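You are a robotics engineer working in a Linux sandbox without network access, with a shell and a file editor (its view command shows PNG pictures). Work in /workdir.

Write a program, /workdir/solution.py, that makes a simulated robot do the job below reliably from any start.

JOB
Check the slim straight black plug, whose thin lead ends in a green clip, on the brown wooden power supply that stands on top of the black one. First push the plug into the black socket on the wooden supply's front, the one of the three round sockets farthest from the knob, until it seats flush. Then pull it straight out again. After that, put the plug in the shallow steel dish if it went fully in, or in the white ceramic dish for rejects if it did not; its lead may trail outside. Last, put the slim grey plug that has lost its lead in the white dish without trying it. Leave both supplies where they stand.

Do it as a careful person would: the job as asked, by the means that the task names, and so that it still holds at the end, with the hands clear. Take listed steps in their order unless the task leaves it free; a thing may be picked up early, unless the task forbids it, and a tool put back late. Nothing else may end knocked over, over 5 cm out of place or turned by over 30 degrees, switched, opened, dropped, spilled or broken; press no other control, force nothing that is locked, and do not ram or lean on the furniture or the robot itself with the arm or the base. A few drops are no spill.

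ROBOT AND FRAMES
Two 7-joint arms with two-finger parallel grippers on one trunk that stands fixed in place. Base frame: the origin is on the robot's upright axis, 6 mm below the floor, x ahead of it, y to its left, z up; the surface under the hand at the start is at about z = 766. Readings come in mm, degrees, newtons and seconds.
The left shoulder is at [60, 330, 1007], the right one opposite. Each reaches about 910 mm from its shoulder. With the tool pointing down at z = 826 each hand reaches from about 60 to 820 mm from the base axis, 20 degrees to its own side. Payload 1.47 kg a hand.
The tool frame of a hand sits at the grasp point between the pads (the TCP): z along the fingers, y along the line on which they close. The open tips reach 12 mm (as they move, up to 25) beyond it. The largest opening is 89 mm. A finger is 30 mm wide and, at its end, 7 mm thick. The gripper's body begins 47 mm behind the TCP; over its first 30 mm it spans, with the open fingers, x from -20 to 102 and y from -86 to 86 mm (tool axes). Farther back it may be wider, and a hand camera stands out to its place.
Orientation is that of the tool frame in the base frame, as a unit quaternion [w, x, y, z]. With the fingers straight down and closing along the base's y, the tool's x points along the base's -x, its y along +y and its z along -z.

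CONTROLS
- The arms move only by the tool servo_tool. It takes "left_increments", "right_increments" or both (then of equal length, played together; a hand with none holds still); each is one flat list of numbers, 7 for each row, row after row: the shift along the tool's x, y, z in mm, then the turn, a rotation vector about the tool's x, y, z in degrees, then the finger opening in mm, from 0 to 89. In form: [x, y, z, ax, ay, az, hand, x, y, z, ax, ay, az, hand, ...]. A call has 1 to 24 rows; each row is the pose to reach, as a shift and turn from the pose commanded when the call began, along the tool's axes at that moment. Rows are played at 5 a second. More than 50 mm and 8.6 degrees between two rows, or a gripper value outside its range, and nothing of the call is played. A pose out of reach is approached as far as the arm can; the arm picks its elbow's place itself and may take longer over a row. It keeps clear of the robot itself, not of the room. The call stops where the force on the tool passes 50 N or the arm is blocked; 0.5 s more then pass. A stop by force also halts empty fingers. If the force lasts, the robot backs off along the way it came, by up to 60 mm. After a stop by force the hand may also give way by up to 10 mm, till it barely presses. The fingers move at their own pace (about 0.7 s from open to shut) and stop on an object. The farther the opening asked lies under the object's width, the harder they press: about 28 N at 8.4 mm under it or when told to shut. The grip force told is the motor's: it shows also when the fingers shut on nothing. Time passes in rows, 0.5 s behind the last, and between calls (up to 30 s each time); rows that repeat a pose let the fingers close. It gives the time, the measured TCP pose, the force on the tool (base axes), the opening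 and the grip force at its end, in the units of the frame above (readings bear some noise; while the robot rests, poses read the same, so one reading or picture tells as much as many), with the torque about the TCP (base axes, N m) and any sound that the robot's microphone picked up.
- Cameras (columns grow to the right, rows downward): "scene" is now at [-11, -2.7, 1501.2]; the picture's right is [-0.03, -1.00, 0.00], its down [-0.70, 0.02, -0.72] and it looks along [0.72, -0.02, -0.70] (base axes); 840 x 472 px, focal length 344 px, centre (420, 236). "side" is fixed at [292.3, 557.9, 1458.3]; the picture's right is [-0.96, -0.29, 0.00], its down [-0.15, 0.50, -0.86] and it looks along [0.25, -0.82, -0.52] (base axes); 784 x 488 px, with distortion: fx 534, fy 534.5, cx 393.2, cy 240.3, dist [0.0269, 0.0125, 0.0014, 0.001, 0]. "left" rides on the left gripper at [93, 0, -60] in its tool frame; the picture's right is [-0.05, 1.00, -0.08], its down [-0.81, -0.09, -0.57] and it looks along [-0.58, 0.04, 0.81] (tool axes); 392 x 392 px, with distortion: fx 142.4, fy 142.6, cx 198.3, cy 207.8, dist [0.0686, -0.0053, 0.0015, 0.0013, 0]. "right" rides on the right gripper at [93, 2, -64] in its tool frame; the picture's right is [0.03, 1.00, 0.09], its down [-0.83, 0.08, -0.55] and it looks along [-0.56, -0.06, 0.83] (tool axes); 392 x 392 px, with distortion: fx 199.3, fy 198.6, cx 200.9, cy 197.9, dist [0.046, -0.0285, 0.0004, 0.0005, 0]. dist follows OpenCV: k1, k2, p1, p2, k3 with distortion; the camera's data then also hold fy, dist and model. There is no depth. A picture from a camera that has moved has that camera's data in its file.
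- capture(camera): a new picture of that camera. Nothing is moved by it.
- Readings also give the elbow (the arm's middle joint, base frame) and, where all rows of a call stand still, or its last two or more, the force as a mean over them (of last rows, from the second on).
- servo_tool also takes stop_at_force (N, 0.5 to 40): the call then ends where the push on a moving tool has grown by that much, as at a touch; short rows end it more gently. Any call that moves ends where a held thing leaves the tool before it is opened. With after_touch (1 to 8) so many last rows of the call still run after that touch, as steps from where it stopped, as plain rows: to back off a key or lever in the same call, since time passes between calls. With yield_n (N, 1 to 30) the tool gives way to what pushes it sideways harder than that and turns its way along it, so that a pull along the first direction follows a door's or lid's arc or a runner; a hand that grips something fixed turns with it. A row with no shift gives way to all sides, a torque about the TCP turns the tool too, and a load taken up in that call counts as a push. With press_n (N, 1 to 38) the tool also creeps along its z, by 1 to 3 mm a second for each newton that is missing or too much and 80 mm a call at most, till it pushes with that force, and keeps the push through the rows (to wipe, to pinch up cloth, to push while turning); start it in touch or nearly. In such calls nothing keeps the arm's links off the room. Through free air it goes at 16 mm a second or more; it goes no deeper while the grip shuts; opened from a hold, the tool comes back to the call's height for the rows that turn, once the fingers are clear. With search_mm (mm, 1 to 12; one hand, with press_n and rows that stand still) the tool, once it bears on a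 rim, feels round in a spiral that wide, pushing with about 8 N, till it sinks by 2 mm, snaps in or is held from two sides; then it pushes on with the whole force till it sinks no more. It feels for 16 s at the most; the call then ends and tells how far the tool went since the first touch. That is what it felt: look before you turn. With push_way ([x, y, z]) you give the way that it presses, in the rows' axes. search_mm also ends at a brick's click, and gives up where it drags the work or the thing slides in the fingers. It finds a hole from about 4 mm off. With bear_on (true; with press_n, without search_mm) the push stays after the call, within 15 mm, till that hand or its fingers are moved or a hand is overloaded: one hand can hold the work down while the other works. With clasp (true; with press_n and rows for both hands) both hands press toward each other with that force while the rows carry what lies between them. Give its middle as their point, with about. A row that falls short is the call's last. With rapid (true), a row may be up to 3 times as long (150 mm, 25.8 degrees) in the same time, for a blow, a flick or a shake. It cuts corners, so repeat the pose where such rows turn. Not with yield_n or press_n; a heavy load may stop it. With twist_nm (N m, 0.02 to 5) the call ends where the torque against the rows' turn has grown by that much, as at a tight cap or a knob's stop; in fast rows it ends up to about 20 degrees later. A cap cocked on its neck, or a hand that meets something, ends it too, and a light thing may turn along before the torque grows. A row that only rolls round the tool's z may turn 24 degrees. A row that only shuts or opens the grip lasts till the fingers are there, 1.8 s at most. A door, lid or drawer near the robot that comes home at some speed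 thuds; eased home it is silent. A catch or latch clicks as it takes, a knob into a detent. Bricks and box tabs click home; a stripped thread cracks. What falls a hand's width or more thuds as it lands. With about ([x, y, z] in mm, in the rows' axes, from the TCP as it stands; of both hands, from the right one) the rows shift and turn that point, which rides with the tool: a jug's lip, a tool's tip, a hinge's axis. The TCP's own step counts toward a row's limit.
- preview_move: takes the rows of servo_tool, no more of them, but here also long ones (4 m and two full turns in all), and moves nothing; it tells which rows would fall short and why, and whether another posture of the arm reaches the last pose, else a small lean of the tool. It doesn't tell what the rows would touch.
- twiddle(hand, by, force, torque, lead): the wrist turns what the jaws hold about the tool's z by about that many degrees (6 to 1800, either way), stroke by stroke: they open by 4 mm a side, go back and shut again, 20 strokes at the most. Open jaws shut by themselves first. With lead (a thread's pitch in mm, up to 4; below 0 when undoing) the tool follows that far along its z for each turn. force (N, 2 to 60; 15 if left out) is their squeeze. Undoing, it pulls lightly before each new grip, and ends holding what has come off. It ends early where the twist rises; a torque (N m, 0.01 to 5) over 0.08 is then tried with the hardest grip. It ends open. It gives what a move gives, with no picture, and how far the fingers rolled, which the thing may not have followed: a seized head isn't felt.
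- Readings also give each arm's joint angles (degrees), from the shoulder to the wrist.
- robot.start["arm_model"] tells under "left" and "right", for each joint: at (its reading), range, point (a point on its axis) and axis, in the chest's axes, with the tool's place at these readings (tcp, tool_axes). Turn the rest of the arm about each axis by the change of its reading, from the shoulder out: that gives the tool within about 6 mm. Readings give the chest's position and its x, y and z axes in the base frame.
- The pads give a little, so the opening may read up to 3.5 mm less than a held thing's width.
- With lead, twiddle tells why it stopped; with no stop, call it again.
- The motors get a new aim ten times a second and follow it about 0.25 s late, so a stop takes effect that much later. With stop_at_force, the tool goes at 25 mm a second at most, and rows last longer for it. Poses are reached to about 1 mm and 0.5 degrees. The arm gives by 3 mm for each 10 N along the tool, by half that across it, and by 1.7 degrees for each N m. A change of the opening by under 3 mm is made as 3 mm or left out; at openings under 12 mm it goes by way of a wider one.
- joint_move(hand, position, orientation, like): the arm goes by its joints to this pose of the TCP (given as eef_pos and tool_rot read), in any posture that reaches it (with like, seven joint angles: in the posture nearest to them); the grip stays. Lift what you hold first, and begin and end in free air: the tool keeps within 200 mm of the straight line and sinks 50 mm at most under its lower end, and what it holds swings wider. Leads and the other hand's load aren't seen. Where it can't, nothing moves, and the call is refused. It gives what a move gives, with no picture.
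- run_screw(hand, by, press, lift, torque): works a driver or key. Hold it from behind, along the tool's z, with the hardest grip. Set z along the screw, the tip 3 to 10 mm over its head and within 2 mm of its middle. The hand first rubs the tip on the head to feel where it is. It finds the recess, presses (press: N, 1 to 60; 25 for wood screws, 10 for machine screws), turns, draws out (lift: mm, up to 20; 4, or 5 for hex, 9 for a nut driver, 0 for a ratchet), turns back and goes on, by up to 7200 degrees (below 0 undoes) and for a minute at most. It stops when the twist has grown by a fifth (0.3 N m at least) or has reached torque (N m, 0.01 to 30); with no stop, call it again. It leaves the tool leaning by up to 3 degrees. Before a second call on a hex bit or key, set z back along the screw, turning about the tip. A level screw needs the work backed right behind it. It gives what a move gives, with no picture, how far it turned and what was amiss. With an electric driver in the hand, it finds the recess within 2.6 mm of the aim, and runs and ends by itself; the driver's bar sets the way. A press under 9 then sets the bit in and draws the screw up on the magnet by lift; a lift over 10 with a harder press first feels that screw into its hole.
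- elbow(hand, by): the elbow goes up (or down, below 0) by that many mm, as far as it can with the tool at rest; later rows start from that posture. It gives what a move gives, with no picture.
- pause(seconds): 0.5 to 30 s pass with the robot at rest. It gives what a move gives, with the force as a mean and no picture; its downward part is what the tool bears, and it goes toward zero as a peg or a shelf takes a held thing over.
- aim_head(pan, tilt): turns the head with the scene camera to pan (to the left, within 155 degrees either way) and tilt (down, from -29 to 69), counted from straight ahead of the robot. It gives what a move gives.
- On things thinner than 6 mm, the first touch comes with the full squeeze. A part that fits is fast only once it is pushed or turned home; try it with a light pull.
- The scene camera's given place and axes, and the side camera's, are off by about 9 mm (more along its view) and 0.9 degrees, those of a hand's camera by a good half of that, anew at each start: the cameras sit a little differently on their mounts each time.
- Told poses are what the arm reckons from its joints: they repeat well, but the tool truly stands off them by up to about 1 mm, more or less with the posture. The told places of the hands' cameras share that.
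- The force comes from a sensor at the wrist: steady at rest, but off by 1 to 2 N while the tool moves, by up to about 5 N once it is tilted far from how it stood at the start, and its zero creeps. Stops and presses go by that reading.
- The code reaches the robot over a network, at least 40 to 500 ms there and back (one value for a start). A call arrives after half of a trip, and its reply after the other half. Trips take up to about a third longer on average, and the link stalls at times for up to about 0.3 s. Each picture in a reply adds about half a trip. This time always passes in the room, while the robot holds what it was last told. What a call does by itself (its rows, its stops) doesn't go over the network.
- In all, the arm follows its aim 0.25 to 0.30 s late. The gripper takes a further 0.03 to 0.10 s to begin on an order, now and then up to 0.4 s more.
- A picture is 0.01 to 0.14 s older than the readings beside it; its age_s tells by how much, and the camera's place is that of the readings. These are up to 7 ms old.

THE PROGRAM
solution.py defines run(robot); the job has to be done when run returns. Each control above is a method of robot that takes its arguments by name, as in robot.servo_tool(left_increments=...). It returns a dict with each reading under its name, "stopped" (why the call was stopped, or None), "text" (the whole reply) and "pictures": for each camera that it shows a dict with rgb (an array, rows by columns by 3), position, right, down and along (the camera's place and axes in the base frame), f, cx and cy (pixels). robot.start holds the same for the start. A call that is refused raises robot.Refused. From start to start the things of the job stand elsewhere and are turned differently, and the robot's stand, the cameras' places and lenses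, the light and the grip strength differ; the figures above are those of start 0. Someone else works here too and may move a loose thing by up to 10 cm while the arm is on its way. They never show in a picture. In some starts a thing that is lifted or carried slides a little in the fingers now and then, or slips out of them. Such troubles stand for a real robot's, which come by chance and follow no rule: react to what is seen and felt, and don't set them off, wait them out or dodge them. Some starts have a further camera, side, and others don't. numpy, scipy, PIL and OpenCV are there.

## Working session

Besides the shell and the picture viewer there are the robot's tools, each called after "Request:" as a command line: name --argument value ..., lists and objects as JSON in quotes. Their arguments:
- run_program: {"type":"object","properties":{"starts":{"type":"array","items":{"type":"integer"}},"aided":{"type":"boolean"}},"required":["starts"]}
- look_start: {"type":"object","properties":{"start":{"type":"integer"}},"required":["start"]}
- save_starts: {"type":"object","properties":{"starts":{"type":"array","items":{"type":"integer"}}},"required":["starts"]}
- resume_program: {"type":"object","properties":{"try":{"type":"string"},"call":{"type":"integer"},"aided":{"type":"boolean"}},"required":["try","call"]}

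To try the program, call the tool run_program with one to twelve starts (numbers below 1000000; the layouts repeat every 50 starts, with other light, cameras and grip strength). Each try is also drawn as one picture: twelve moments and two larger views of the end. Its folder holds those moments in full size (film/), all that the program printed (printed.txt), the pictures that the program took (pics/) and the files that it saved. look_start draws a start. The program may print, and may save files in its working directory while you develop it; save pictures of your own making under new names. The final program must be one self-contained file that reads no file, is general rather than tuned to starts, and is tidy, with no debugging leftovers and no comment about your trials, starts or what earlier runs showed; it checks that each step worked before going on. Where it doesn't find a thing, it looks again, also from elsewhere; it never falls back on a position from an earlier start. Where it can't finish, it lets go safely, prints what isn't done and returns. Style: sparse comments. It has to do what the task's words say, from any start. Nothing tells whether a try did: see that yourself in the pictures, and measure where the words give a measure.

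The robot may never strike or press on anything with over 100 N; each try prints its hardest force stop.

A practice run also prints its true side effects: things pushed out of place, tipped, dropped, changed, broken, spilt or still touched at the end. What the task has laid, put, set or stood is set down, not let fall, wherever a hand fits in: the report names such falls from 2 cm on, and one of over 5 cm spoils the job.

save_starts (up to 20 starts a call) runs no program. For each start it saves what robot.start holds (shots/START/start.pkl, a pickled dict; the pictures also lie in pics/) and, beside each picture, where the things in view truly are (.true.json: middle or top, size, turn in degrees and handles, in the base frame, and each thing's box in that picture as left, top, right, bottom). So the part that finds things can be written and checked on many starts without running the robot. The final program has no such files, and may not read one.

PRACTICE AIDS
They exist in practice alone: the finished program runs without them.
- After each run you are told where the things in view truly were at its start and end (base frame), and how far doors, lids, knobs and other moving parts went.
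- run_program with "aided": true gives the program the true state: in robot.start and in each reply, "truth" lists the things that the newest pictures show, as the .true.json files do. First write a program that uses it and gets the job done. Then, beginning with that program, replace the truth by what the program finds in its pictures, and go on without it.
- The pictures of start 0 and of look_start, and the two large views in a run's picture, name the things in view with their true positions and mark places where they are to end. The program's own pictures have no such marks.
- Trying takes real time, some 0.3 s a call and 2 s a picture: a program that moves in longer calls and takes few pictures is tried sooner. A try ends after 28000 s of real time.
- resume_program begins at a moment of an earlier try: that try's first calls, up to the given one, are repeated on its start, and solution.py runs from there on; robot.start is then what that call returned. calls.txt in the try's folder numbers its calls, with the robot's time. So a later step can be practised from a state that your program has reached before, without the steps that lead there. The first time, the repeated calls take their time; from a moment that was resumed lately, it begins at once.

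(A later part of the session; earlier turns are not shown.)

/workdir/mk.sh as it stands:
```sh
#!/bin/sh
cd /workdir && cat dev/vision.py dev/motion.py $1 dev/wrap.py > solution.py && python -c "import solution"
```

```bash
cd /workdir && ./mk.sh && wc -l solution.py dev/vision.py dev/motion.py dev/wrap.py && cat dev/vision.py
```

```text
 1035 solution.py
  321 dev/vision.py
  668 dev/motion.py
   46 dev/wrap.py
 2070 total
"""Try the black plug in the wooden supply's black socket, then sort both plugs into the dishes.

Lengths are in mm, angles in degrees and forces in N.
"""
import contextlib
import copy
import itertools
from collections import namedtuple

import cv2
import numpy as np
from scipy.optimize import minimize
from scipy.spatial.transform import Rotation

X, Y, Z = np.eye(3)

# Shapes. The supply's frame has its origin at the black socket, x into the case and y to the left.
BROWN, DARK, PALE, PINK = (140, 100, 85), (70, 70, 76), (190, 190, 195), (235, 185, 175)
WOOD, CLOTH = (90, 82, 78), (205, 205, 185)
METAL, RUBBER, SHEEN, SLATE = (205, 205, 210), (70, 70, 79), (105, 105, 116), (170, 172, 210)
FRONT = (-106.4, 24, -10.8, 53.5)
SOCKET_HEIGHT, CASE_TOP, CASE_ROLL = 156, 55, 2.7
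Part = namedtuple('Part', 'y z half_y half_z is_round height colour')
FRONT_PARTS = (
    Part(0, 0, 4.3, 4.3, True, 2.8, DARK),
    Part(-25.9, 0, 5, 5, True, 2.8, (185, 80, 80)),
    Part(-58.8, 0, 5, 5, True, 2.8, (105, 108, 140)),
    Part(-15.4, 30.3, 22.8, 12.4, False, 2, DARK),
    Part(-57.1, 23.5, 7.6, 3.5, False, 1, (95, 95, 98)),
    Part(-80.5, 37.4, 8.2, 9.9, False, 2, (170, 170, 170)),
    Part(-83.5, 9, 7.5, 7.5, True, 13, DARK),
)
FRONT_MARKS = (
    Part(0, 0, 3, 3, True, 2.8, (140, 140, 140)),
    Part(0, 0, 2, 2, True, 2.8, DARK),
    Part(-25.9, 0, 3, 3, True, 2.8, (170, 150, 150)),
    Part(-25.9, 0, 2, 2, True, 2.8, DARK),
    Part(-58.8, 0, 3, 3, True, 2.8, (150, 150, 155)),
    Part(-58.8, 0, 2, 2, True, 2.8, DARK),
    Part(-57.1, 24.2, 6, 1.3, False, 1, PALE),
)
# A plug's sections run back from its tip: (from, to, radius, colour). A sighting counts from the given score on.
# Its tint weighs the three shades, so that the plug stands out by more than 1 from a dish.
Plug = namedtuple('Plug', 'name length radius score tint sections')
BLACK = Plug('black plug', 42, 4.4, 0.74, (-1 / 64, 0, 0),
             ((0, 14.5, 2, METAL), (14.5, 33, 4.2, RUBBER), (33, 42, 3, RUBBER), (42, 60, 1, RUBBER),
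              (14.5, 39, 1.6, SHEEN)))
GREY = Plug('grey plug', 33, 4.2, 0.79, (0, 1 / 18, 0),
            ((0, 13.5, 2, METAL), (13.5, 28, 4.4, SLATE), (28, 33.5, 3.3, SLATE)))
Dish = namedtuple('Dish', 'name radius height floor_radius lean score')
STEEL = Dish('steel dish', 49.5, 19, 37, 48, 0.85)
WHITE = Dish('white dish', 37.5, 35, 25, 25, 0.87)
DISH_FLOOR = 2.5
# How much of a change that runs right across a plug is put down to shadow.
SHADOW_SHARE = 0.8

# The hand, in its tool frame: the front and rear corner of the shut fingertips, and its outline.
CORNERS = np.array([[15, 0, 25], [-15, 0, 25]])
HAND_POINTS = np.array([(x, side * y, z) for xs, y, z in (
    ((-15, 0, 15), 16, 25), ((-15, 15), 16, 10), ((-15, 15), 20, -5), ((-15, 15), 32, -25),
    ((-20, 40), 60, -47), ((102,), 25, -47), ((-62,), 20, -80)) for x in xs for side in (-1, 0, 1)])
# What a hand holds: its tip and middle in the tool frame, and the lean at which it was taken.
Load = namedtuple('Load', 'plug tip middle lean')

ROUGH_TABLE, SAFE_HEIGHT = 762, 100
LEFT_SHOULDER = np.array([60, 330])
LEFT_REST, RIGHT_REST = np.array([300, 330, 1200]), np.array([410, -200, 1000])
ELBOW_OUT = [-85, 65, 122, 135, -44, 78, -23]
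GRIP_LEAN, PLUG_ROLL, BARE_LENGTH = 55, 48, 15
FRONT_SCORE, MOST_PUSH, MOST_TRIES, TOO_CLOSE = 0.42, 26.5, 5, 100
ALL_ROUND = range(0, 360, 10)


def turn(axis, degrees):
    return Rotation.from_rotvec(np.multiply(axis, degrees), degrees=True).as_matrix()


def ahead(heading):
    return turn(Z, heading) @ X


def grid(*ranges):
    return np.stack(np.meshgrid(*ranges, indexing='ij'), -1).astype(float)


def span(half, step):
    return np.arange(-(half // step), half // step + 1) * step


def ranked(found):
    return sorted(found, key=lambda item: -item[1])


def blur(image, sigma):
    return cv2.GaussianBlur(np.float32(image), (0, 0), sigma)


def shades(colours):
    """Brightness, blueness and greenness; blueness shows a dark plug on dark wood even in shadow."""
    red, green, blue = np.moveaxis(250 * np.log(colours + 20), -1, 0)
    return np.stack([colours.mean(-1), blue - red, green - (blue + red) / 2], -1)


def cloth_share(colours):
    return np.clip((colours.mean(-1) - 120) / 40, 0, 1)


def likeness(seen, model):
    """Normalised correlation of colour lists, damped where the picture is featureless."""
    seen = seen - seen.mean(-2, keepdims=True)
    model = model - model.mean(0)
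    spread = (seen ** 2).mean((-1, -2)) + 16
    return (seen * model).mean((-1, -2)) / np.sqrt(spread * (model ** 2).mean())


def climb(score, start, steps):
    """The nearest maximum of score and its value; entries whose step is 0 stay fixed."""
    basis = np.diag(np.array(steps, float))[np.flatnonzero(steps)]
    simplex = np.vstack([np.zeros(len(basis)), np.eye(len(basis))])
    best = minimize(lambda v: -score(start + v @ basis), simplex[0], method='Nelder-Mead',
                    options=dict(initial_simplex=simplex, xatol=0.02, fatol=1e-5, maxfev=600))
    return start + best.x @ basis, -best.fun


class View:
    """A picture that can be sampled at points of the base frame."""

    def __init__(self, picture, shift=0):
        self.image = np.float32(255 * (picture['rgb'] / 255) ** 0.6)
        self.eye = np.array(picture['position'], float) + shift
        self.axes = np.column_stack([picture[key] for key in ('right', 'down', 'along')])
        self.focal = picture['f'], picture.get('fy', picture['f'])
        self.centre = picture['cx'], picture['cy']
        self.dist = picture.get('dist', [0] * 5)

    def sample(self, points, outside=WOOD):
        local = (points - self.eye) @ self.axes
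        depth = np.maximum(local[..., 2], 1)
        x, y = local[..., 0] / depth, local[..., 1] / depth
        k1, k2, p1, p2, k3 = self.dist
        r = np.minimum(x * x + y * y, 2.5)
        gain = 1 + r * (k1 + r * (k2 + r * k3)) + 2 * np.clip(p1 * y + p2 * x, -0.1, 0.1)
        u = self.focal[0] * (x * gain + p2 * r) + self.centre[0]
        v = self.focal[1] * (y * gain + p1 * r) + self.centre[1]
        maps = [np.float32(m).reshape(-1, m.shape[-1]) for m in (u, v)]
        return cv2.remap(self.image, *maps, cv2.INTER_LINEAR, borderValue=outside).reshape(points.shape)

    def pixel_size(self, point):
        return np.linalg.norm(point - self.eye) / self.focal[0]

    def cut_below(self, point):
        _, down, depth = (point - self.eye) @ self.axes
        self.image = self.image[:int(self.centre[1] + self.focal[1] * down / depth)]

    def ground(self, point):
        """This view without the small things in it."""
        view = copy.copy(self)
        view.image = np.float32(cv2.medianBlur(np.uint8(self.image), int(25 / self.pixel_size(point)) | 1))
        return view


def finger_outline(gap):
    """Points on the fingertips' outline in the tool frame, and the way outward at each."""
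    tip = np.array([0, gap / 2, np.sqrt(55 ** 2 - (gap / 2 - 9) ** 2) - 31])
    edges = (((15.5, 2.5, 0), (15.5, 6.5, 0), (0.7, 0, 0.7)), ((15.5, 7, -1), (15.5, 7, -9), (0, 1, 0)),
             ((12, 0, -1), (-12, 0, -1), (0, -0.7, 0.7)), ((-15, 0, -4), (-15, 0, -22), (-0.7, -0.7, 0)))
    points = np.vstack([np.linspace(a, b, 10) + tip for a, b, _ in edges])
    outward = np.repeat([way for _, _, way in edges], 10, axis=0)
    return np.vstack([points, points * [1, -1, 1]]), np.vstack([outward, outward * [1, -1, 1]])


def find_mount(shots):
    """How far the hand camera sits from its told place (tool axes), by the fingers it sees."""
    mount = np.zeros(3)
    for half, step, width in ((18, 1.5, 1.6), (2.5, 0.5, 0.8), (0.8, 0.1, 0.6)):
        tries = mount + grid(*[span(half, step)] * 3).reshape(-1, 1, 3)
        score = 0
        for view, (place, axes), gap in shots:
            points, outward = finger_outline(gap)
            outer, inner = (view.sample(place + (points + side * outward - tries) @ axes.T).mean(-1)
                            for side in (width, -width))
            score = score + np.tanh((outer - inner) * width / 100).mean(1) / len(shots)
        mount = tries[score.argmax(), 0]
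    return mount, score.max()


def supply_axes(pose):
    return turn(Z, pose[3]) @ turn(X, CASE_ROLL)


def paint_front(points, eye):
    """Colours seen from eye at points of the supply's front plane, both in the supply's frame."""
    colours = np.full(points.shape, BROWN, np.float32)
    slope = (eye - points) / -eye[0]
    layers = [(part, level) for part in FRONT_PARTS for level in np.linspace(0, part.height, 7)]
    for part, level in layers + [(mark, mark.height) for mark in FRONT_MARKS]:
        off = abs((points + level * slope)[..., 1:] - [part.y, part.z]) / [part.half_y, part.half_z]
        colours[(np.linalg.norm(off, axis=-1) if part.is_round else off.max(-1)) < 1] = part.colour
    return colours


def stack_model():
    """Coloured points on the wooden supply's front and top and on the black supply's front."""
    front = grid([0], np.arange(-103, 24, 5), np.arange(-5, 53, 7)).reshape(-1, 3)
    top = grid(np.arange(6, 172, 20), np.arange(-99, 20, 11.6), [CASE_TOP]).reshape(-1, 3)
    below = grid([-9], np.arange(-70, 10, 12), np.arange(-130, -12, 16)).reshape(-1, 3)
    colours = (paint_front(front, np.array([-500, -40, 350])),
               np.where(abs(top[:, 1:2] + 41) < 52, PINK, (125, 100, 108)),
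               np.where((below[:, 1:2] > -54) & (below[:, 2:] < -24), (170, 170, 175), DARK))
    return np.vstack([front, top, below]), np.vstack(colours)


def find_stack(view, places, yaws, free_height):
    """Rough pose (x, y, z, yaw) of the wooden supply among the given ones, and its score."""
    points, colours = stack_model()
    found = []
    places = places.reshape(-1, 1, 3)
    for yaw, some in itertools.product(yaws, np.array_split(places, 1 + len(places) // 1000)):
        scores = likeness(view.sample(some + points @ supply_axes([0, 0, 0, yaw]).T), colours)
        found.append((scores.max(), *some[scores.argmax(), 0], yaw))
    return climb(lambda pose: likeness(view.sample(pose[:3] + points @ supply_axes(pose).T), colours),
                 np.array(max(found)[1:]), (4, 4, 4 * free_height, 3))


def fit_front(views, pose, free_turn):
    """Exact pose of the wooden supply from the parts on its front, and its score."""
    step = 0.4
    points = grid([0], np.arange(*FRONT[:2], step), np.arange(*FRONT[2:], step))[0]
    sparse = points[::2, ::2]
    patches = [(abs(sparse[..., 1:] - [part.y, part.z]) < [part.half_y + 4, part.half_z + 4]).all(-1)
               for part in FRONT_PARTS[:-1]]
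    used = np.any(patches, axis=0)
    sparse, patches = sparse[used], [patch[used] for patch in patches]

    def score(pose):
        seen = [view.sample(pose[:3] + sparse @ supply_axes(pose).T) for view in views]
        return np.mean([likeness(a[patch], b[patch]) for a, b in zip(seen, models) for patch in patches])

    for sigma in (2, 0.7, 0.7):
        eyes = [(view.eye - pose[:3]) @ supply_axes(pose) for view in views]
        models = [blur(paint_front(points, eye), sigma / step)[::2, ::2][used] for eye in eyes]
        pose, quality = climb(score, pose, sigma * np.array([1, 1, 1, free_turn]))
    return pose, quality


def find_dishes(view, dish, places, headings, count):
    """The places among the given ones where the dish's rim shows best at these headings, with their scores."""
    outward = np.array([ahead(heading) for heading in headings])

    def score(feet, width):
        rim = feet[..., None, :] + dish.height * Z
        inner, outer = (view.sample(rim + outward * (dish.radius + side)) for side in (-width, width))
        floor = view.sample(rim + outward * 0.7 * dish.floor_radius - 5 * Z)
        edge, bright = (np.tanh((inside - outer) @ [-1, 0, 2] / 20).mean(-1) for inside in (inner, floor))
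        return np.minimum(edge, bright) + edge / 10

    rough = np.concatenate([score(some, 4) for some in np.array_split(places, 1 + len(places) // 5000)])
    found = []
    for _ in range(count):
        peak = places[rough.argmax()]
        near = peak + grid(span(6, 0.5), span(6, 0.5), [0]).reshape(-1, 3)
        scores = (score(near, 4) + score(near, 1.5)) / 2
        found.append((near[scores.argmax()], scores.max()))
        rough[np.linalg.norm(places - peak, axis=1) < 2 * dish.radius] = -2
    return ranked(found)


def plug_model(plug, step, sigma):
    """Points round a plug whose tip is at the origin and points along x, and its contrast on wood and on cloth."""
    across = np.ravel(span(8, step)[:, None] + np.array([-1, 0, 1]) * step / 3)
    fine = grid(np.arange(-48, 14, step / 3), across, [0])[:, :, 0]
    models = []
    for ground in (WOOD, CLOTH):
        colours = np.full(fine.shape, ground, np.float32)
        for start, end, radius, colour in plug.sections:
            colours[(-fine[..., 0] >= start) & (-fine[..., 0] < end) & (abs(fine[..., 1]) < radius)] = colour
        # A camera blurs colour more than brightness.
        sharp, soft = (blur(colours, 3 * width / step)[1::3, 1::3] for width in (sigma, 2.2 * sigma))
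        models.append(shades(soft + (sharp - soft).mean(-1, keepdims=True)) - shades(np.float32(ground)))
    return fine[1::3, 1::3], models


def match_plug(colours, ground, models):
    """Correlation of the models with what stands out from the ground in each window, plain and normalised."""
    rows, cols = models[0].shape[:2]
    seen, cloth = np.nan_to_num(shades(colours) - shades(ground)), np.nan_to_num(cloth_share(ground))
    match = strength = 0
    for share, model in zip((1 - cloth, cloth), models):
        weights = (model - SHADOW_SHARE * model.mean(1, keepdims=True)) / (rows * cols)
        match += cv2.matchTemplate(seen * share[..., None], weights, cv2.TM_CCORR)
        strength += cv2.matchTemplate(share, (model * weights).sum(-1), cv2.TM_CCORR)
    match /= np.sqrt(strength)
    mean, square = (cv2.blur(a, (cols, 1), anchor=(0, 0)) for a in (seen, seen ** 2))
    spread = cv2.blur((square - SHADOW_SHARE * mean ** 2).sum(-1), (1, rows), anchor=(0, 0))
    return match, match / np.sqrt(spread[:match.shape[0], :match.shape[1]] + strength / 20)


def find_plugs(view, ground, plug, centre, reach, headings, count):
    """The likeliest poses (tip x, y, z and heading) of a plug lying level with centre, with their scores."""
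    def match(pose, points):
        points = pose[:3] + points @ turn(Z, pose[3]).T
        return match_plug(*(picture.sample(points, [np.nan] * 3) for picture in (view, ground)), models)

    sigma = 0.6 * view.pixel_size(centre)
    step = np.clip(1.3 * sigma, 1, 1.6)
    window, models = plug_model(plug, step, max(sigma, 0.9))
    area = grid(span(reach + 35, step), span(reach + 10, step), [0])[:, :, 0]
    peaks = []
    for heading in headings:
        scores = match([*centre, heading], area)[1]
        top = np.argwhere(scores >= cv2.dilate(scores, np.ones((15, 15))))
        for i, j in top[np.argsort(-scores[tuple(top.T)])[:count]]:
            peaks.append((np.r_[centre + turn(Z, heading) @ (area[i, j] - window[0, 0]), heading], scores[i, j]))
    window, models = plug_model(plug, 0.6, sigma)
    found = []
    for peak, _ in ranked(peaks):
        if len(found) < count and all(np.linalg.norm((pose - peak)[:3]) > 40 or ahead(pose[3] - peak[3])[0] < 0
                                      for pose, _ in found):
            pose = climb(lambda pose: np.clip(match(pose, window), 0, None).prod(), peak, (1, 1, 0, 4))[0]
            found.append((pose, match(pose, window)[1].item()))
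    return ranked(found)
```

```bash
cd /workdir && cat dev/motion.py
```

```text
def tool_axes(heading, lean):
    """The tool pointing down, leaning towards heading, with its camera on the upper side."""
    return turn(Z, heading) @ turn(Y, -lean) @ np.diag([1, -1, -1])


def nearest_turn(degrees, period=360):
    return (degrees + period / 2) % period - period / 2


def facing(point):
    """A heading of the right hand over this point at which its arm stays clear of the trunk."""
    return np.clip(90 + (380 - point[0]) / 5, 90, 120)


def middle(thing, pose):
    return pose[:3] - thing.length / 2 * ahead(pose[3]) if isinstance(thing, Plug) else pose


def grasp_pose(plug, pose, heading, lean):
    """Where the hand pinches a lying plug, with its fingertips on the ground."""
    axes = tool_axes(heading, lean)
    front, rear = CORNERS @ axes.T
    way = ahead(heading)
    if lean == GRIP_LEAN:
        place = pose[:3] - (front @ way + BARE_LENGTH) * way
    else:
        place = middle(plug, pose) - (rear @ way + (10 if lean else 15)) * way
    return place - (rear[2] + plug.radius) * Z, axes


class Setback(Exception):
    """A step did not work and may be tried again."""


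class Slipped(Setback):
    """The held plug left the fingers."""


class Hand:
    def __init__(self, robot, readings, seen, side):
        self.robot, self.readings, self.seen, self.side = robot, readings, seen, side
        self.opening = 89
        self.load = None
        self.mount, self.idle = np.zeros(3), np.zeros(3)
        self.sounds = ''

    def read(self, name):
        return np.array(self.readings[f'{self.side}_{name}'], float)

    @property
    def place(self):
        return self.read('eef_pos')

    @property
    def axes(self):
        return Rotation.from_quat(np.roll(self.read('tool_rot'), -1)).as_matrix()

    @property
    def force(self):
        return self.read('wrist_force') - self.idle

    @property
    def gap(self):
        return float(self.read('finger_gap'))

    def tare(self):
        self.idle = self.read('wrist_force')

    def view(self):
        self.readings.update(self.robot.capture(camera=self.side))
        return View(self.readings['pictures'][self.side], self.axes @ self.mount)

    def rows(self, place, axes, step, degrees):
        way = np.r_[(place - self.place) @ self.axes,
                    Rotation.from_matrix(self.axes.T @ axes).as_rotvec(degrees=True)]
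        count = int(max(np.linalg.norm(way[:3]) / step, np.linalg.norm(way[3:]) / degrees)) + 1
        return [[*way * (row + 1) / count, self.opening] for row in range(count)]

    def send(self, control, rows, **options):
        return control(**{f'{self.side}_increments': np.ravel(rows[:24]).tolist()}, **options)

    def can_reach(self, place, axes):
        return 'fall short' not in self.send(self.robot.preview_move, self.rows(place, axes, 60, 10))['text']

    def move(self, place=None, axes=None, opening=None, step=45, still=0, **options):
        """Go in a straight line; tells whether the move was stopped."""
        place = self.place if place is None else place
        axes = self.axes if axes is None else axes
        self.opening = self.opening if opening is None else opening
        for _ in range(4):
            rows = self.rows(place, axes, step, 8)
            reply = self.send(self.robot.servo_tool, rows + rows[-1:] * still, **options)
            self.readings.update(reply)
            self.sounds += ' '.join(line for line in reply['text'].splitlines() if 'heard' in line)
            if self.load and self.gap < 3.5:
                lost = self.load.plug
                self.release()
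                raise Slipped(f'the {lost.name} left the fingers')
            if reply['stopped'] or len(rows) <= 24:
                break
        return bool(reply['stopped'])

    def shift(self, way, **options):
        return self.move(self.place + way, **options)

    def go(self, place, axes, opening=None, within=3):
        """Move through free air and make sure that the pose was reached."""
        for _ in range(3):
            stopped = self.move(place, axes, opening)
            off = np.linalg.norm(self.place - place) + 30 * np.linalg.norm(self.axes - axes)
            if off < within or stopped:
                break
        if off > max(within, 6):
            raise Setback(f'the {self.side} hand did not reach {np.round(place)}')

    def touch(self, way, step=0.8, force=3):
        return self.shift(way, step=step, stop_at_force=force)

    def press(self, way, force, still, **options):
        self.move(still=still, press_n=force, push_way=(way @ self.axes).tolist(), **options)

    def lower(self, place, axes):
        """Feel the way down to a pose on the ground; tells how far above it the hand met something."""
        if not self.move(place + 8 * Z, axes, step=3, stop_at_force=4):
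            self.move(place + 7 * Z, axes)
        if not self.touch((place[2] - self.place[2] - 10) * Z):
            raise Setback('the hand found no ground')
        return self.place[2] - place[2]

    def grip(self, load):
        self.move(opening=0, still=3)
        trace('grip', self.gap, self.read('gripper_force'))
        if not 5 < self.gap < 11.5:
            self.release()
            raise Setback(f'the fingers missed the {load.plug.name}')
        self.load = load

    def release(self):
        if self.load:
            self.seen[self.load.plug] = self.place + self.axes @ self.load.middle
        self.load = None
        self.move(opening=15, still=2)


class Job:
    def __init__(self, robot):
        self.robot = robot
        self.readings = dict(robot.start)
        self.seen = {}
        self.left, self.right = (Hand(robot, self.readings, self.seen, side) for side in ('left', 'right'))
        self.table = ROUGH_TABLE
        self.supply = None
        self.lanes = itertools.cycle([440, 350, 530])
        self.areas, self.first_views = [], []
        self.first_seen, self.doubted = {}, {}
        self.taken = set()
        self.bumps = []
        self.tries = 0
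        self.seated = False

    # Getting about

    def on_table(self, point, height=0):
        return np.array([point[0], point[1], self.table + height])

    def rise(self, height=SAFE_HEIGHT):
        if self.right.place[2] < self.table + height - 5:
            self.right.move(self.on_table(self.right.place, height), step=25)

    def unwind(self):
        """Raise the right hand and bring its arm into the posture that reaches all of the work."""
        hand = self.right
        axes = tool_axes(80, 15)
        self.rise()
        hand.move(RIGHT_REST, axes)
        trace('rest', hand.read('joint angles'))
        if abs(hand.read('joint angles') - ELBOW_OUT).max() > 8:
            orientation = np.roll(Rotation.from_matrix(axes).as_quat(), 1).tolist()
            with contextlib.suppress(self.robot.Refused):
                self.readings.update(self.robot.joint_move(hand='right', position=RIGHT_REST.tolist(),
                                                           orientation=orientation, like=ELBOW_OUT))
            trace('unwound', hand.read('joint angles'))

    # Looking

    def spot_supply(self):
        places = grid(np.arange(500, 950, 8), np.arange(-450, 350, 8), [ROUGH_TABLE + SOCKET_HEIGHT])
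        for pan, tilt, yaws in ((-3, 46, 15), (-25, 38, 45), (20, 38, 45)):
            self.robot.aim_head(pan=pan, tilt=tilt)
            view = View(self.robot.capture(camera='scene')['pictures']['scene'])
            pose, score = find_stack(view, places, span(yaws, 15), False)
            trace('scene stack', pose, score)
            if score > 0.7:
                return pose
        raise Setback('the wooden supply was not found')

    def find_supply(self):
        hand = self.right
        self.left.move(LEFT_REST, tool_axes(180, 0))
        hand.move(np.array([330, -380, 1200]), tool_axes(90, 0))
        pose = self.spot_supply()

        def look_from(offset, lean, opening):
            hand.move(pose[:3] + turn(Z, pose[3]) @ offset, tool_axes(pose[3], lean), opening, still=2)
            return hand.view()

        hand.mount = np.zeros(3)
        places = pose[:3] + grid(span(85, 5), span(40, 5), span(25, 5))
        pose, score = find_stack(look_from([-210, -40, 50], 75, 89), places, [pose[3]], True)
        trace('hand stack', pose, score)
        if score < 0.6:
            raise Setback('the hand camera does not show the wooden supply')
        shots = [(look_from(offset, 65, opening), (hand.place, hand.axes), hand.gap)
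                 for offset, opening in (([-150, -30, 0], 89), ([-105, -30, -35], 50))]
        hand.mount, score = find_mount(shots)
        trace('mount', hand.mount, score)
        views = [view for view, *_ in shots]
        for view in views:
            view.eye += hand.axes @ hand.mount
        pose[:3] += hand.axes @ hand.mount
        pose, _ = fit_front(views[:1], pose, True)
        pose, score = fit_front(views + [look_from([-100, 30, -35], 65, 20)], pose, True)
        trace('front', pose, score)
        hand.shift(-80 * ahead(pose[3]) + 50 * Z)
        if score < FRONT_SCORE:
            raise Setback('the sockets were not found')
        self.supply, self.table = pose, pose[2] - SOCKET_HEIGHT
        self.unwind()

    def look_down(self, point, height, back):
        """A picture from above with the point ahead of the fingers, taken clear of the supplies."""
        place, heading = self.on_table(point, height), facing(point)
        if point[0] > self.supply[0] - 130:
            place[0], heading = min(point[0], self.supply[0] - 110 + back), 0
        self.rise()
        self.right.move(place - back * ahead(heading), tool_axes(heading, 33))
        return self.right.view()

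    def sightings(self, view, thing, centre, reach, headings=ALL_ROUND, count=1, ground=None):
        """Likely poses of a thing near centre with their scores, the best first."""
        if isinstance(thing, Plug):
            centre = self.on_table(centre, thing.radius)
            return find_plugs(view, ground or view.ground(centre), thing, centre, reach, headings, count)
        places = self.on_table(centre) + grid(span(reach, 3), span(reach, 3), [0]).reshape(-1, 3)
        if thing is WHITE:
            # The steel dish's bright floor looks much like the white dish.
            apart = np.linalg.norm(places - self.seen[STEEL], axis=1)
            places = places[apart >= min(STEEL.radius, apart.max())]
        return find_dishes(view, thing, places, headings, count)

    def sweep(self):
        """Pictures of the table from above, without the fingers."""
        views = []
        for centre, _ in self.areas:
            views.append(self.look_down(centre, 190, 130))
            views[-1].cut_below(self.right.place + self.right.axes @ CORNERS[0] * 1.15)
        return views

    def survey(self):
        lane = next(self.lanes)
        self.areas = [([lane, y], 220) for y in (150, -20, -190, -360)] + [(self.supply[:2] - [90, 0], 130)]
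        self.first_views = self.sweep()
        for thing in (STEEL, WHITE, GREY, BLACK):
            if thing not in self.first_seen:
                self.first_seen[thing] = middle(thing, self.locate(thing))

    def is_other_plug(self, plug, pose):
        other = self.seen.get(GREY if plug is BLACK else BLACK)
        return other is not None and np.linalg.norm((middle(plug, pose) - other)[:2]) < 20

    def may_deceive(self, view, thing, pose):
        """Whether a seeming plug is the other one, or lies on the cloth among things that look alike."""
        if isinstance(thing, Dish):
            return False
        place = middle(thing, pose)
        return self.is_other_plug(thing, pose) or cloth_share(view.ground(place).sample(place[None]))[0] > 0.5

    def guesses(self, thing):
        """Where a thing may lie; with a heading where a plug has turned up since the first pictures."""
        views = self.first_views
        if thing in self.first_seen:
            yield self.seen[thing], None
            views = self.sweep()
            if isinstance(thing, Plug):
                for pose, score in ranked(found for view, before, area in zip(views, self.first_views, self.areas)
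                                          for found in self.sightings(view, thing, *area, count=4, ground=before)):
                    trace('change', thing.name, pose, score)
                    if score > 0.62 and not self.is_other_plug(thing, pose):
                        yield middle(thing, pose), pose[3]
        tried = []
        for pose, score in ranked(found for view, area in zip(views[:-1], self.areas)
                                  for found in self.sightings(view, thing, *area, count=4)
                                  if not self.may_deceive(view, thing, found[0])):
            place = middle(thing, pose)
            if len(tried) < 6 and all(np.linalg.norm(place - other) > 30 for other in tried):
                trace('spot', thing.name, pose, score)
                tried.append(place)
                yield place, None

    def locate(self, thing):
        """Look for a thing where it was last seen, then all over the table."""
        for guess, heading in self.guesses(thing):
            view = self.look_down(guess, 110, 80)
            if heading is None:
                found = [(pose, score) for pose, score in self.sightings(view, thing, guess, 45, count=2)
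                         if score > thing.score and not self.may_deceive(view, thing, pose)]
            else:
                found = [(pose, score) for pose, score in self.sightings(view, thing, guess, 6, [heading])
                         if score > 0.3]
            trace('locate', thing.name, *(found[0] if found else ['not at', guess]))
            if found:
                self.seen[thing] = middle(thing, found[0][0])
                for dish in {STEEL, WHITE} - {thing}:
                    place, score = self.sightings(view, dish, guess, 150)[0]
                    if score > dish.score:
                        self.seen[dish] = place
                return found[0][0]
        raise Setback(f'the {thing.name} was not found')

    def confirm(self, thing, pose, headings):
        """The thing's pose from close by; where the hand's shadow hides it, two like sightings from above will do."""
        close, score = self.sightings(self.right.view(), thing, middle(thing, pose), 6, headings)[0]
        trace('close', thing.name, close - pose, score)
        if score > 0.5 and abs(close - pose).max() < 7:
            return close
        if abs(self.doubted.pop(thing, 0) - pose).max() < 4:
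            return pose
        self.doubted[thing] = pose
        raise Setback(f'the {thing.name} is no longer seen where it was')

    def lies_in(self, plug, dish):
        centre = self.on_table(self.locate(dish), DISH_FLOOR + plug.radius)
        area = grid(span(dish.radius, 1), span(dish.radius, 1), [0])[:, :, 0]
        inside = np.linalg.norm(area, axis=-1) < dish.floor_radius - 5
        colours = self.look_down(centre, 85, 65).sample(centre + area)
        floor = blur(shades(colours * 200 / np.median(colours[inside] + 1)), 2)[inside] @ plug.tint
        trace('in dish', plug.name, dish.name, floor.max() - np.median(floor))
        return floor.max() - np.median(floor) > 1

    # Picking up and setting down

    def clashes(self, plug, place, axes):
        """How many points of the hand would lie inside known things at this pose."""
        points = place + HAND_POINTS @ axes.T
        rounds = [(self.seen[dish], dish.radius + 2, dish.height + 2) for dish in (STEEL, WHITE)]
        rounds += [(self.seen[GREY if plug is BLACK else BLACK], 22, 10)] + [(bump, 30, 10) for bump in self.bumps]
        count = sum(np.sum((np.linalg.norm(points[:, :2] - centre[:2], axis=1) < radius)
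                           & (points[:, 2] < self.table + height)) for centre, radius, height in rounds)
        local = (points - self.supply[:3]) @ supply_axes(self.supply)
        return count + TOO_CLOSE * np.sum(((local > [-28, -190, -200]) & (local < [200, 35, CASE_TOP + 10])).all(1))

    def pick(self, plug, pose, heading, lean):
        hand = self.right
        place, axes = grasp_pose(plug, pose, heading, lean)
        hand.go(place + 45 * Z, axes, 22)
        hand.move(place + 22 * Z, axes, step=4, stop_at_force=4)
        close = self.confirm(plug, pose, [pose[3]])
        place, axes = grasp_pose(plug, close, heading + close[3] - pose[3], lean)
        hand.opening = 19
        height = hand.lower(place, axes)
        trace('touch', hand.place - place)
        if height > 7:
            self.bumps.append(middle(plug, close))
            raise Setback(f'something is in the way beside the {plug.name}')
        points = np.array([close[:3], middle(plug, close)]) + height * Z - hand.place
        hand.grip(Load(plug, *points @ hand.axes * [1, 0, 1], lean))
        self.taken.add(plug)
        peek('gripped')
        self.rise()

    def pick_from_above(self, plug, pose, best_heading):
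        """Take a plug only to carry it; tells the heading of the hand."""
        off = nearest_turn(pose[3] - best_heading, 180)
        offs = [off] if abs(off) < 60 else [off, off - np.sign(off) * 180]
        grasps = [(best_heading + off, lean) for off in offs for lean in (0, 20, 40)]
        counts = {grasp: self.clashes(plug, *grasp_pose(plug, pose, *grasp)) for grasp in grasps}
        trace('grasps', counts)
        for grasp in sorted(grasps, key=counts.get):
            if counts[grasp] < TOO_CLOSE and self.right.can_reach(*grasp_pose(plug, pose, *grasp)):
                self.pick(plug, pose, *grasp)
                return grasp[0]
        raise Setback(f'the hand cannot get at the {plug.name}')

    def set_down(self, spot, heading, dish=None):
        hand = self.right
        plug, tip, centre, lean = hand.load
        axes = tool_axes(heading, min(lean, dish.lean) if dish else lean)
        lowest = min((axes @ tip)[2] - 2, (axes @ CORNERS[1])[2])
        place = self.on_table(spot - axes @ centre, (DISH_FLOOR if dish else 0) - lowest)
        hand.go(place + 55 * Z, axes)
        if dish:
            hand.move(place + (dish.height + 6) * Z, axes, step=4, stop_at_force=4)
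            self.confirm(dish, spot, heading + span(100, 10))
        peek('over')
        if hand.lower(place, axes) > 25:
            raise Setback(f'something is in the way under the {plug.name}')
        trace('set down', hand.place - place)
        hand.shift(1.5 * Z)
        hand.release()
        self.rise()

    def lay_down(self, heading=90):
        """Lay the held plug on the table where the leaning hand has room to take it from behind."""
        plug = self.right.load.plug

        def cost(spot):
            tips = [spot + plug.length / 2 * ahead(heading) + side * X for side in (-12, 12)]
            count = sum(self.clashes(plug, *grasp_pose(plug, tip, heading, GRIP_LEAN)) for tip in tips)
            return count, np.linalg.norm(spot - self.first_seen[plug])

        spots = self.first_seen[plug] + grid(np.arange(-60, 31, 15), span(60, 15), [0]).reshape(-1, 3)
        self.rise()
        self.set_down(min(spots, key=cost), heading)

    def take_black(self):
        """Get the black plug into the fingers so that its pin stands out ahead of them."""
        hand = self.right
        if hand.load:
            self.lay_down()
        for _ in range(4):
            self.unwind()
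            pose = self.locate(BLACK)
            grasp = grasp_pose(BLACK, pose, pose[3], GRIP_LEAN)
            trace('clashes', self.clashes(BLACK, *grasp))
            if abs(nearest_turn(pose[3] - 55)) < 75 and not self.clashes(BLACK, *grasp) and hand.can_reach(*grasp):
                self.pick(BLACK, pose, pose[3], GRIP_LEAN)
                return
            spin = np.clip(nearest_turn(80 - pose[3]), -90, 90)
            self.lay_down(self.pick_from_above(BLACK, pose, 45 - spin / 2) + spin)
        raise Setback('there is no room to take the black plug from behind')

    # Trying the plug

    def top_spot(self):
        """Where the left hand presses on the supply, with its distance and heading from the shoulder."""
        spot = self.supply[:3] + supply_axes(self.supply) @ [28, -6, CASE_TOP]
        x, y = spot[:2] - LEFT_SHOULDER
        return spot, np.hypot(x, y), np.degrees(np.arctan2(y, x))

    def bear_down(self):
        """Make sure that the left hand presses; its arm pushes outward as it does, so the push leans back."""
        hand = self.left
        _, reach, heading = self.top_spot()
        down = turn(Z, heading) @ turn(Y, np.interp(reach, [750, 930], [12, 5])) @ -Z
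        for moment in (19500, 17000, 15000):
            force = min(moment / reach, 26)
            if hand.force[2] < 0.7 * force:
                hand.press(down, force, 11, bear_on=True)
                trace('left press', force, hand.force)
            if hand.force[2] > 0.7 * force:
                return
        raise Setback('the supply is not held down')

    @contextlib.contextmanager
    def supply_held(self):
        """Hold the wooden supply down with the left hand, as it slides under a light push."""
        hand = self.left
        spot, _, heading = self.top_spot()
        axes = tool_axes(heading - 12, 72) @ turn(Z, -30)
        place = spot - axes @ CORNERS[1]
        halfway = np.array([430, 220, 1130]), tool_axes(-100, 30)
        hand.move(*halfway, 0)
        try:
            hand.go(place + 25 * Z - 120 * axes[:, 2], axes)
            hand.go(place + 14 * Z, axes, within=14)
            hand.tare()
            if not hand.touch(-24 * Z, 1.2, 4):
                raise Setback('the left hand did not meet the top of the supply')
            self.bear_down()
            yield
        finally:
            hand.shift(50 * Z, step=6)
            hand.move(place + 30 * Z - 120 * axes[:, 2], axes)
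            hand.move(*halfway)
            hand.move(LEFT_REST, tool_axes(180, 0))

    @property
    def way_in(self):
        return ahead(self.supply[3])

    @property
    def pin(self):
        """Where the held plug's tip is, counted from the socket: inward, to the left and up."""
        hand = self.right
        return (hand.place + hand.axes @ hand.load.tip - self.supply[:3]) @ turn(Z, self.supply[3])

    def aim_pin(self, spot, within=3):
        frame = turn(Z, self.supply[3])
        axes = frame @ turn(X, PLUG_ROLL) @ tool_axes(0, GRIP_LEAN)
        self.right.go(self.supply[:3] + frame @ spot - axes @ self.right.load.tip, axes, within=within)

    def poke(self, depth, force):
        """Feel straight ahead, at most to this depth; tells the depth reached."""
        self.right.touch((depth - self.pin[0]) * self.way_in, 0.6, force)
        trace('poke', [0, 8 * (depth == 9), self.pokes], self.pin, self.right.force)
        return self.pin[0]

    def enter_socket(self):
        """Poke at the likeliest spots until the pin goes in; dragging it would turn the plug in the fingers."""
        self.aim_pin([-7, 8, 0])
        self.pokes = 0
        panel = max(self.poke(9, 2.5), self.poke(9, 2.5))
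        # A panel that seems deeper than this means that the plug has shifted in the fingers.
        deepest = min(panel + 2, 3.3)
        spots = grid([0], span(7, 0.25), span(7, 0.25)).reshape(-1, 3)
        odds = (1 + np.sum((spots @ turn(X, PLUG_ROLL) / [1, 1.8, 2.8]) ** 2, axis=1)) ** -2
        for _ in range(30):
            if panel > deepest:
                break
            self.pokes += 1
            spot = spots[odds.argmax()]
            self.right.shift(-3.5 * self.way_in)
            self.aim_pin(spot + (panel - 3.5) * X, 0.8)
            for force in (2.5, 6, 6):
                if not 0.35 < abs(self.poke(panel + 13, force) - panel) < 6.5:
                    break
            if self.pin[0] > panel + 6.5:
                return True
            panel = self.pin[0]
            for tried, width in ((self.pin, 1.3), (spot, 0.5)):
                odds *= 1 - 0.97 * np.exp(-(np.linalg.norm((spots - tried)[:, 1:], axis=1) / width) ** 4)
        return False

    def feed(self, distance):
        """Step along the socket's axis, giving way to sideways forces; tells the push on the socket."""
        hand, way = self.right, self.way_in
        sideways = np.cross(np.cross(way, hand.force), way)
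        hand.shift(distance * way + 0.25 * sideways * (np.linalg.norm(sideways) > 1), still=1)
        trace('feed', distance, self.pin, hand.force, self.left.force, hand.gap)
        return -hand.force @ way

    def push_home(self):
        """Push until the plug snaps in, goes no farther or takes the supply along; then ease off."""
        self.bear_down()
        deepest = np.inf
        for _ in range(24):
            push = self.feed(1.4)
            if push > MOST_PUSH or 'snap' in self.right.sounds or self.pin[0] > deepest:
                break
            if push > 6:
                deepest = min(deepest, self.pin[0] + 3.2)
        peek('pushed')
        for _ in range(16):
            if self.feed(-2) < 5:
                break

    def regrip(self, load, place):
        """Take the plug in the socket anew, deeper in the fingers and close to the panel."""
        hand = self.right
        deeper = 7 * Z @ tool_axes(0, GRIP_LEAN)
        hand.release()
        self.bear_down()
        hand.go(place - hand.axes @ deeper - 4 * self.way_in, hand.axes)
        hand.touch(18 * self.way_in)
        trace('panel touch', (hand.place - place) @ self.way_in)
        hand.shift(-1.5 * self.way_in)
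        hand.grip(load._replace(tip=load.tip + deeper, middle=load.middle + deeper))
        peek('gripped')

    def pull_out(self, load, place):
        hand = self.right
        for _ in range(4):
            with contextlib.suppress(Setback):
                if 'snap' in hand.sounds or not hand.load:
                    self.regrip(load, place)
                for _ in range(30):
                    self.feed(-2.5 if self.pin[0] > 2 else -7)
                    if self.pin[0] < -12:
                        return
            if 'pop' in hand.sounds:
                break
        raise Setback('the black plug did not come out with the hand')

    def plug_and_unplug(self):
        hand = self.right
        views = []
        for depth in (-70, -24):
            self.aim_pin(depth * X)
            views.append(hand.view())
        peek('carried')
        pose, score = fit_front(views, self.supply, False)
        trace('refit', pose, score)
        if score < FRONT_SCORE:
            raise Setback('the sockets are no longer where they were')
        self.supply = pose
        hand.tare()
        if self.enter_socket():
            load, place, hand.sounds = hand.load, hand.place, ''
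            try:
                with contextlib.suppress(Slipped):
                    self.push_home()
                self.pull_out(load, place)
            finally:
                self.seated = 'snap' in hand.sounds or 'pop' in hand.sounds
        self.tries += 1

    def try_black(self):
        hand = self.right
        while not self.seated and self.tries < MOST_TRIES:
            self.take_black()
            self.rise(170)
            self.aim_pin(-160 * X)
            clear = hand.place
            with self.supply_held():
                try:
                    self.plug_and_unplug()
                finally:
                    hand.move(clear, step=12)
            hand.move(clear + 20 * Z, tool_axes(45, 10))
            trace('turned down', hand.read('joint angles'))
            trace('SEATED' if self.seated else 'NOT SEATED')
        if self.seated and not hand.load and 'pop' not in hand.sounds:
            raise Setback('the black plug is still in the socket')
        print('The black plug went fully in.' if self.seated else 'The black plug did not go fully in.')

    # Sorting

    def sort(self, plug):
        dish = STEEL if plug is BLACK and self.seated else WHITE
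        if not self.right.load:
            self.unwind()
            if plug in self.taken and self.lies_in(plug, dish):
                return
            pose = self.locate(plug)
            self.pick_from_above(plug, pose, facing(pose) - 30)
        spot = self.locate(dish)
        self.set_down(spot, facing(spot), dish)
        if not self.lies_in(plug, dish):
            raise Setback(f'the {plug.name} is not in the {dish.name}')

    def check_dishes(self):
        self.sort(BLACK)
        self.sort(GREY)

    def withdraw(self):
        if self.right.load:
            self.lay_down()
        self.rise(220)

    def persist(self, step):
        """Run a step, again after each setback; tells whether it was done in the end."""
        for attempt in range(7):
            try:
                if attempt:
                    self.unwind()
                step()
                return True
            except (Setback, self.robot.Refused) as trouble:
                print('Setback:', trouble)
                trace('SETBACK', trouble)
        return False


def run(robot):
    job = Job(robot)
    steps = [('find the socket', job.find_supply),
             ('find the plugs and the dishes', job.survey),
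             ('push the black plug in and pull it out', job.try_black),
             ('put the black plug in its dish', lambda: job.sort(BLACK)),
             ('put the grey plug in the white dish', lambda: job.sort(GREY)),
             ('see that both plugs are still in their dishes', job.check_dishes)]
    while steps and job.persist(steps[0][1]):
        steps.pop(0)
    if not job.persist(job.withdraw):
        steps.append(('let go and move clear', None))
    print('Not done: ' + '; '.join(name for name, _ in steps) + '.' if steps else 'Done.')
```

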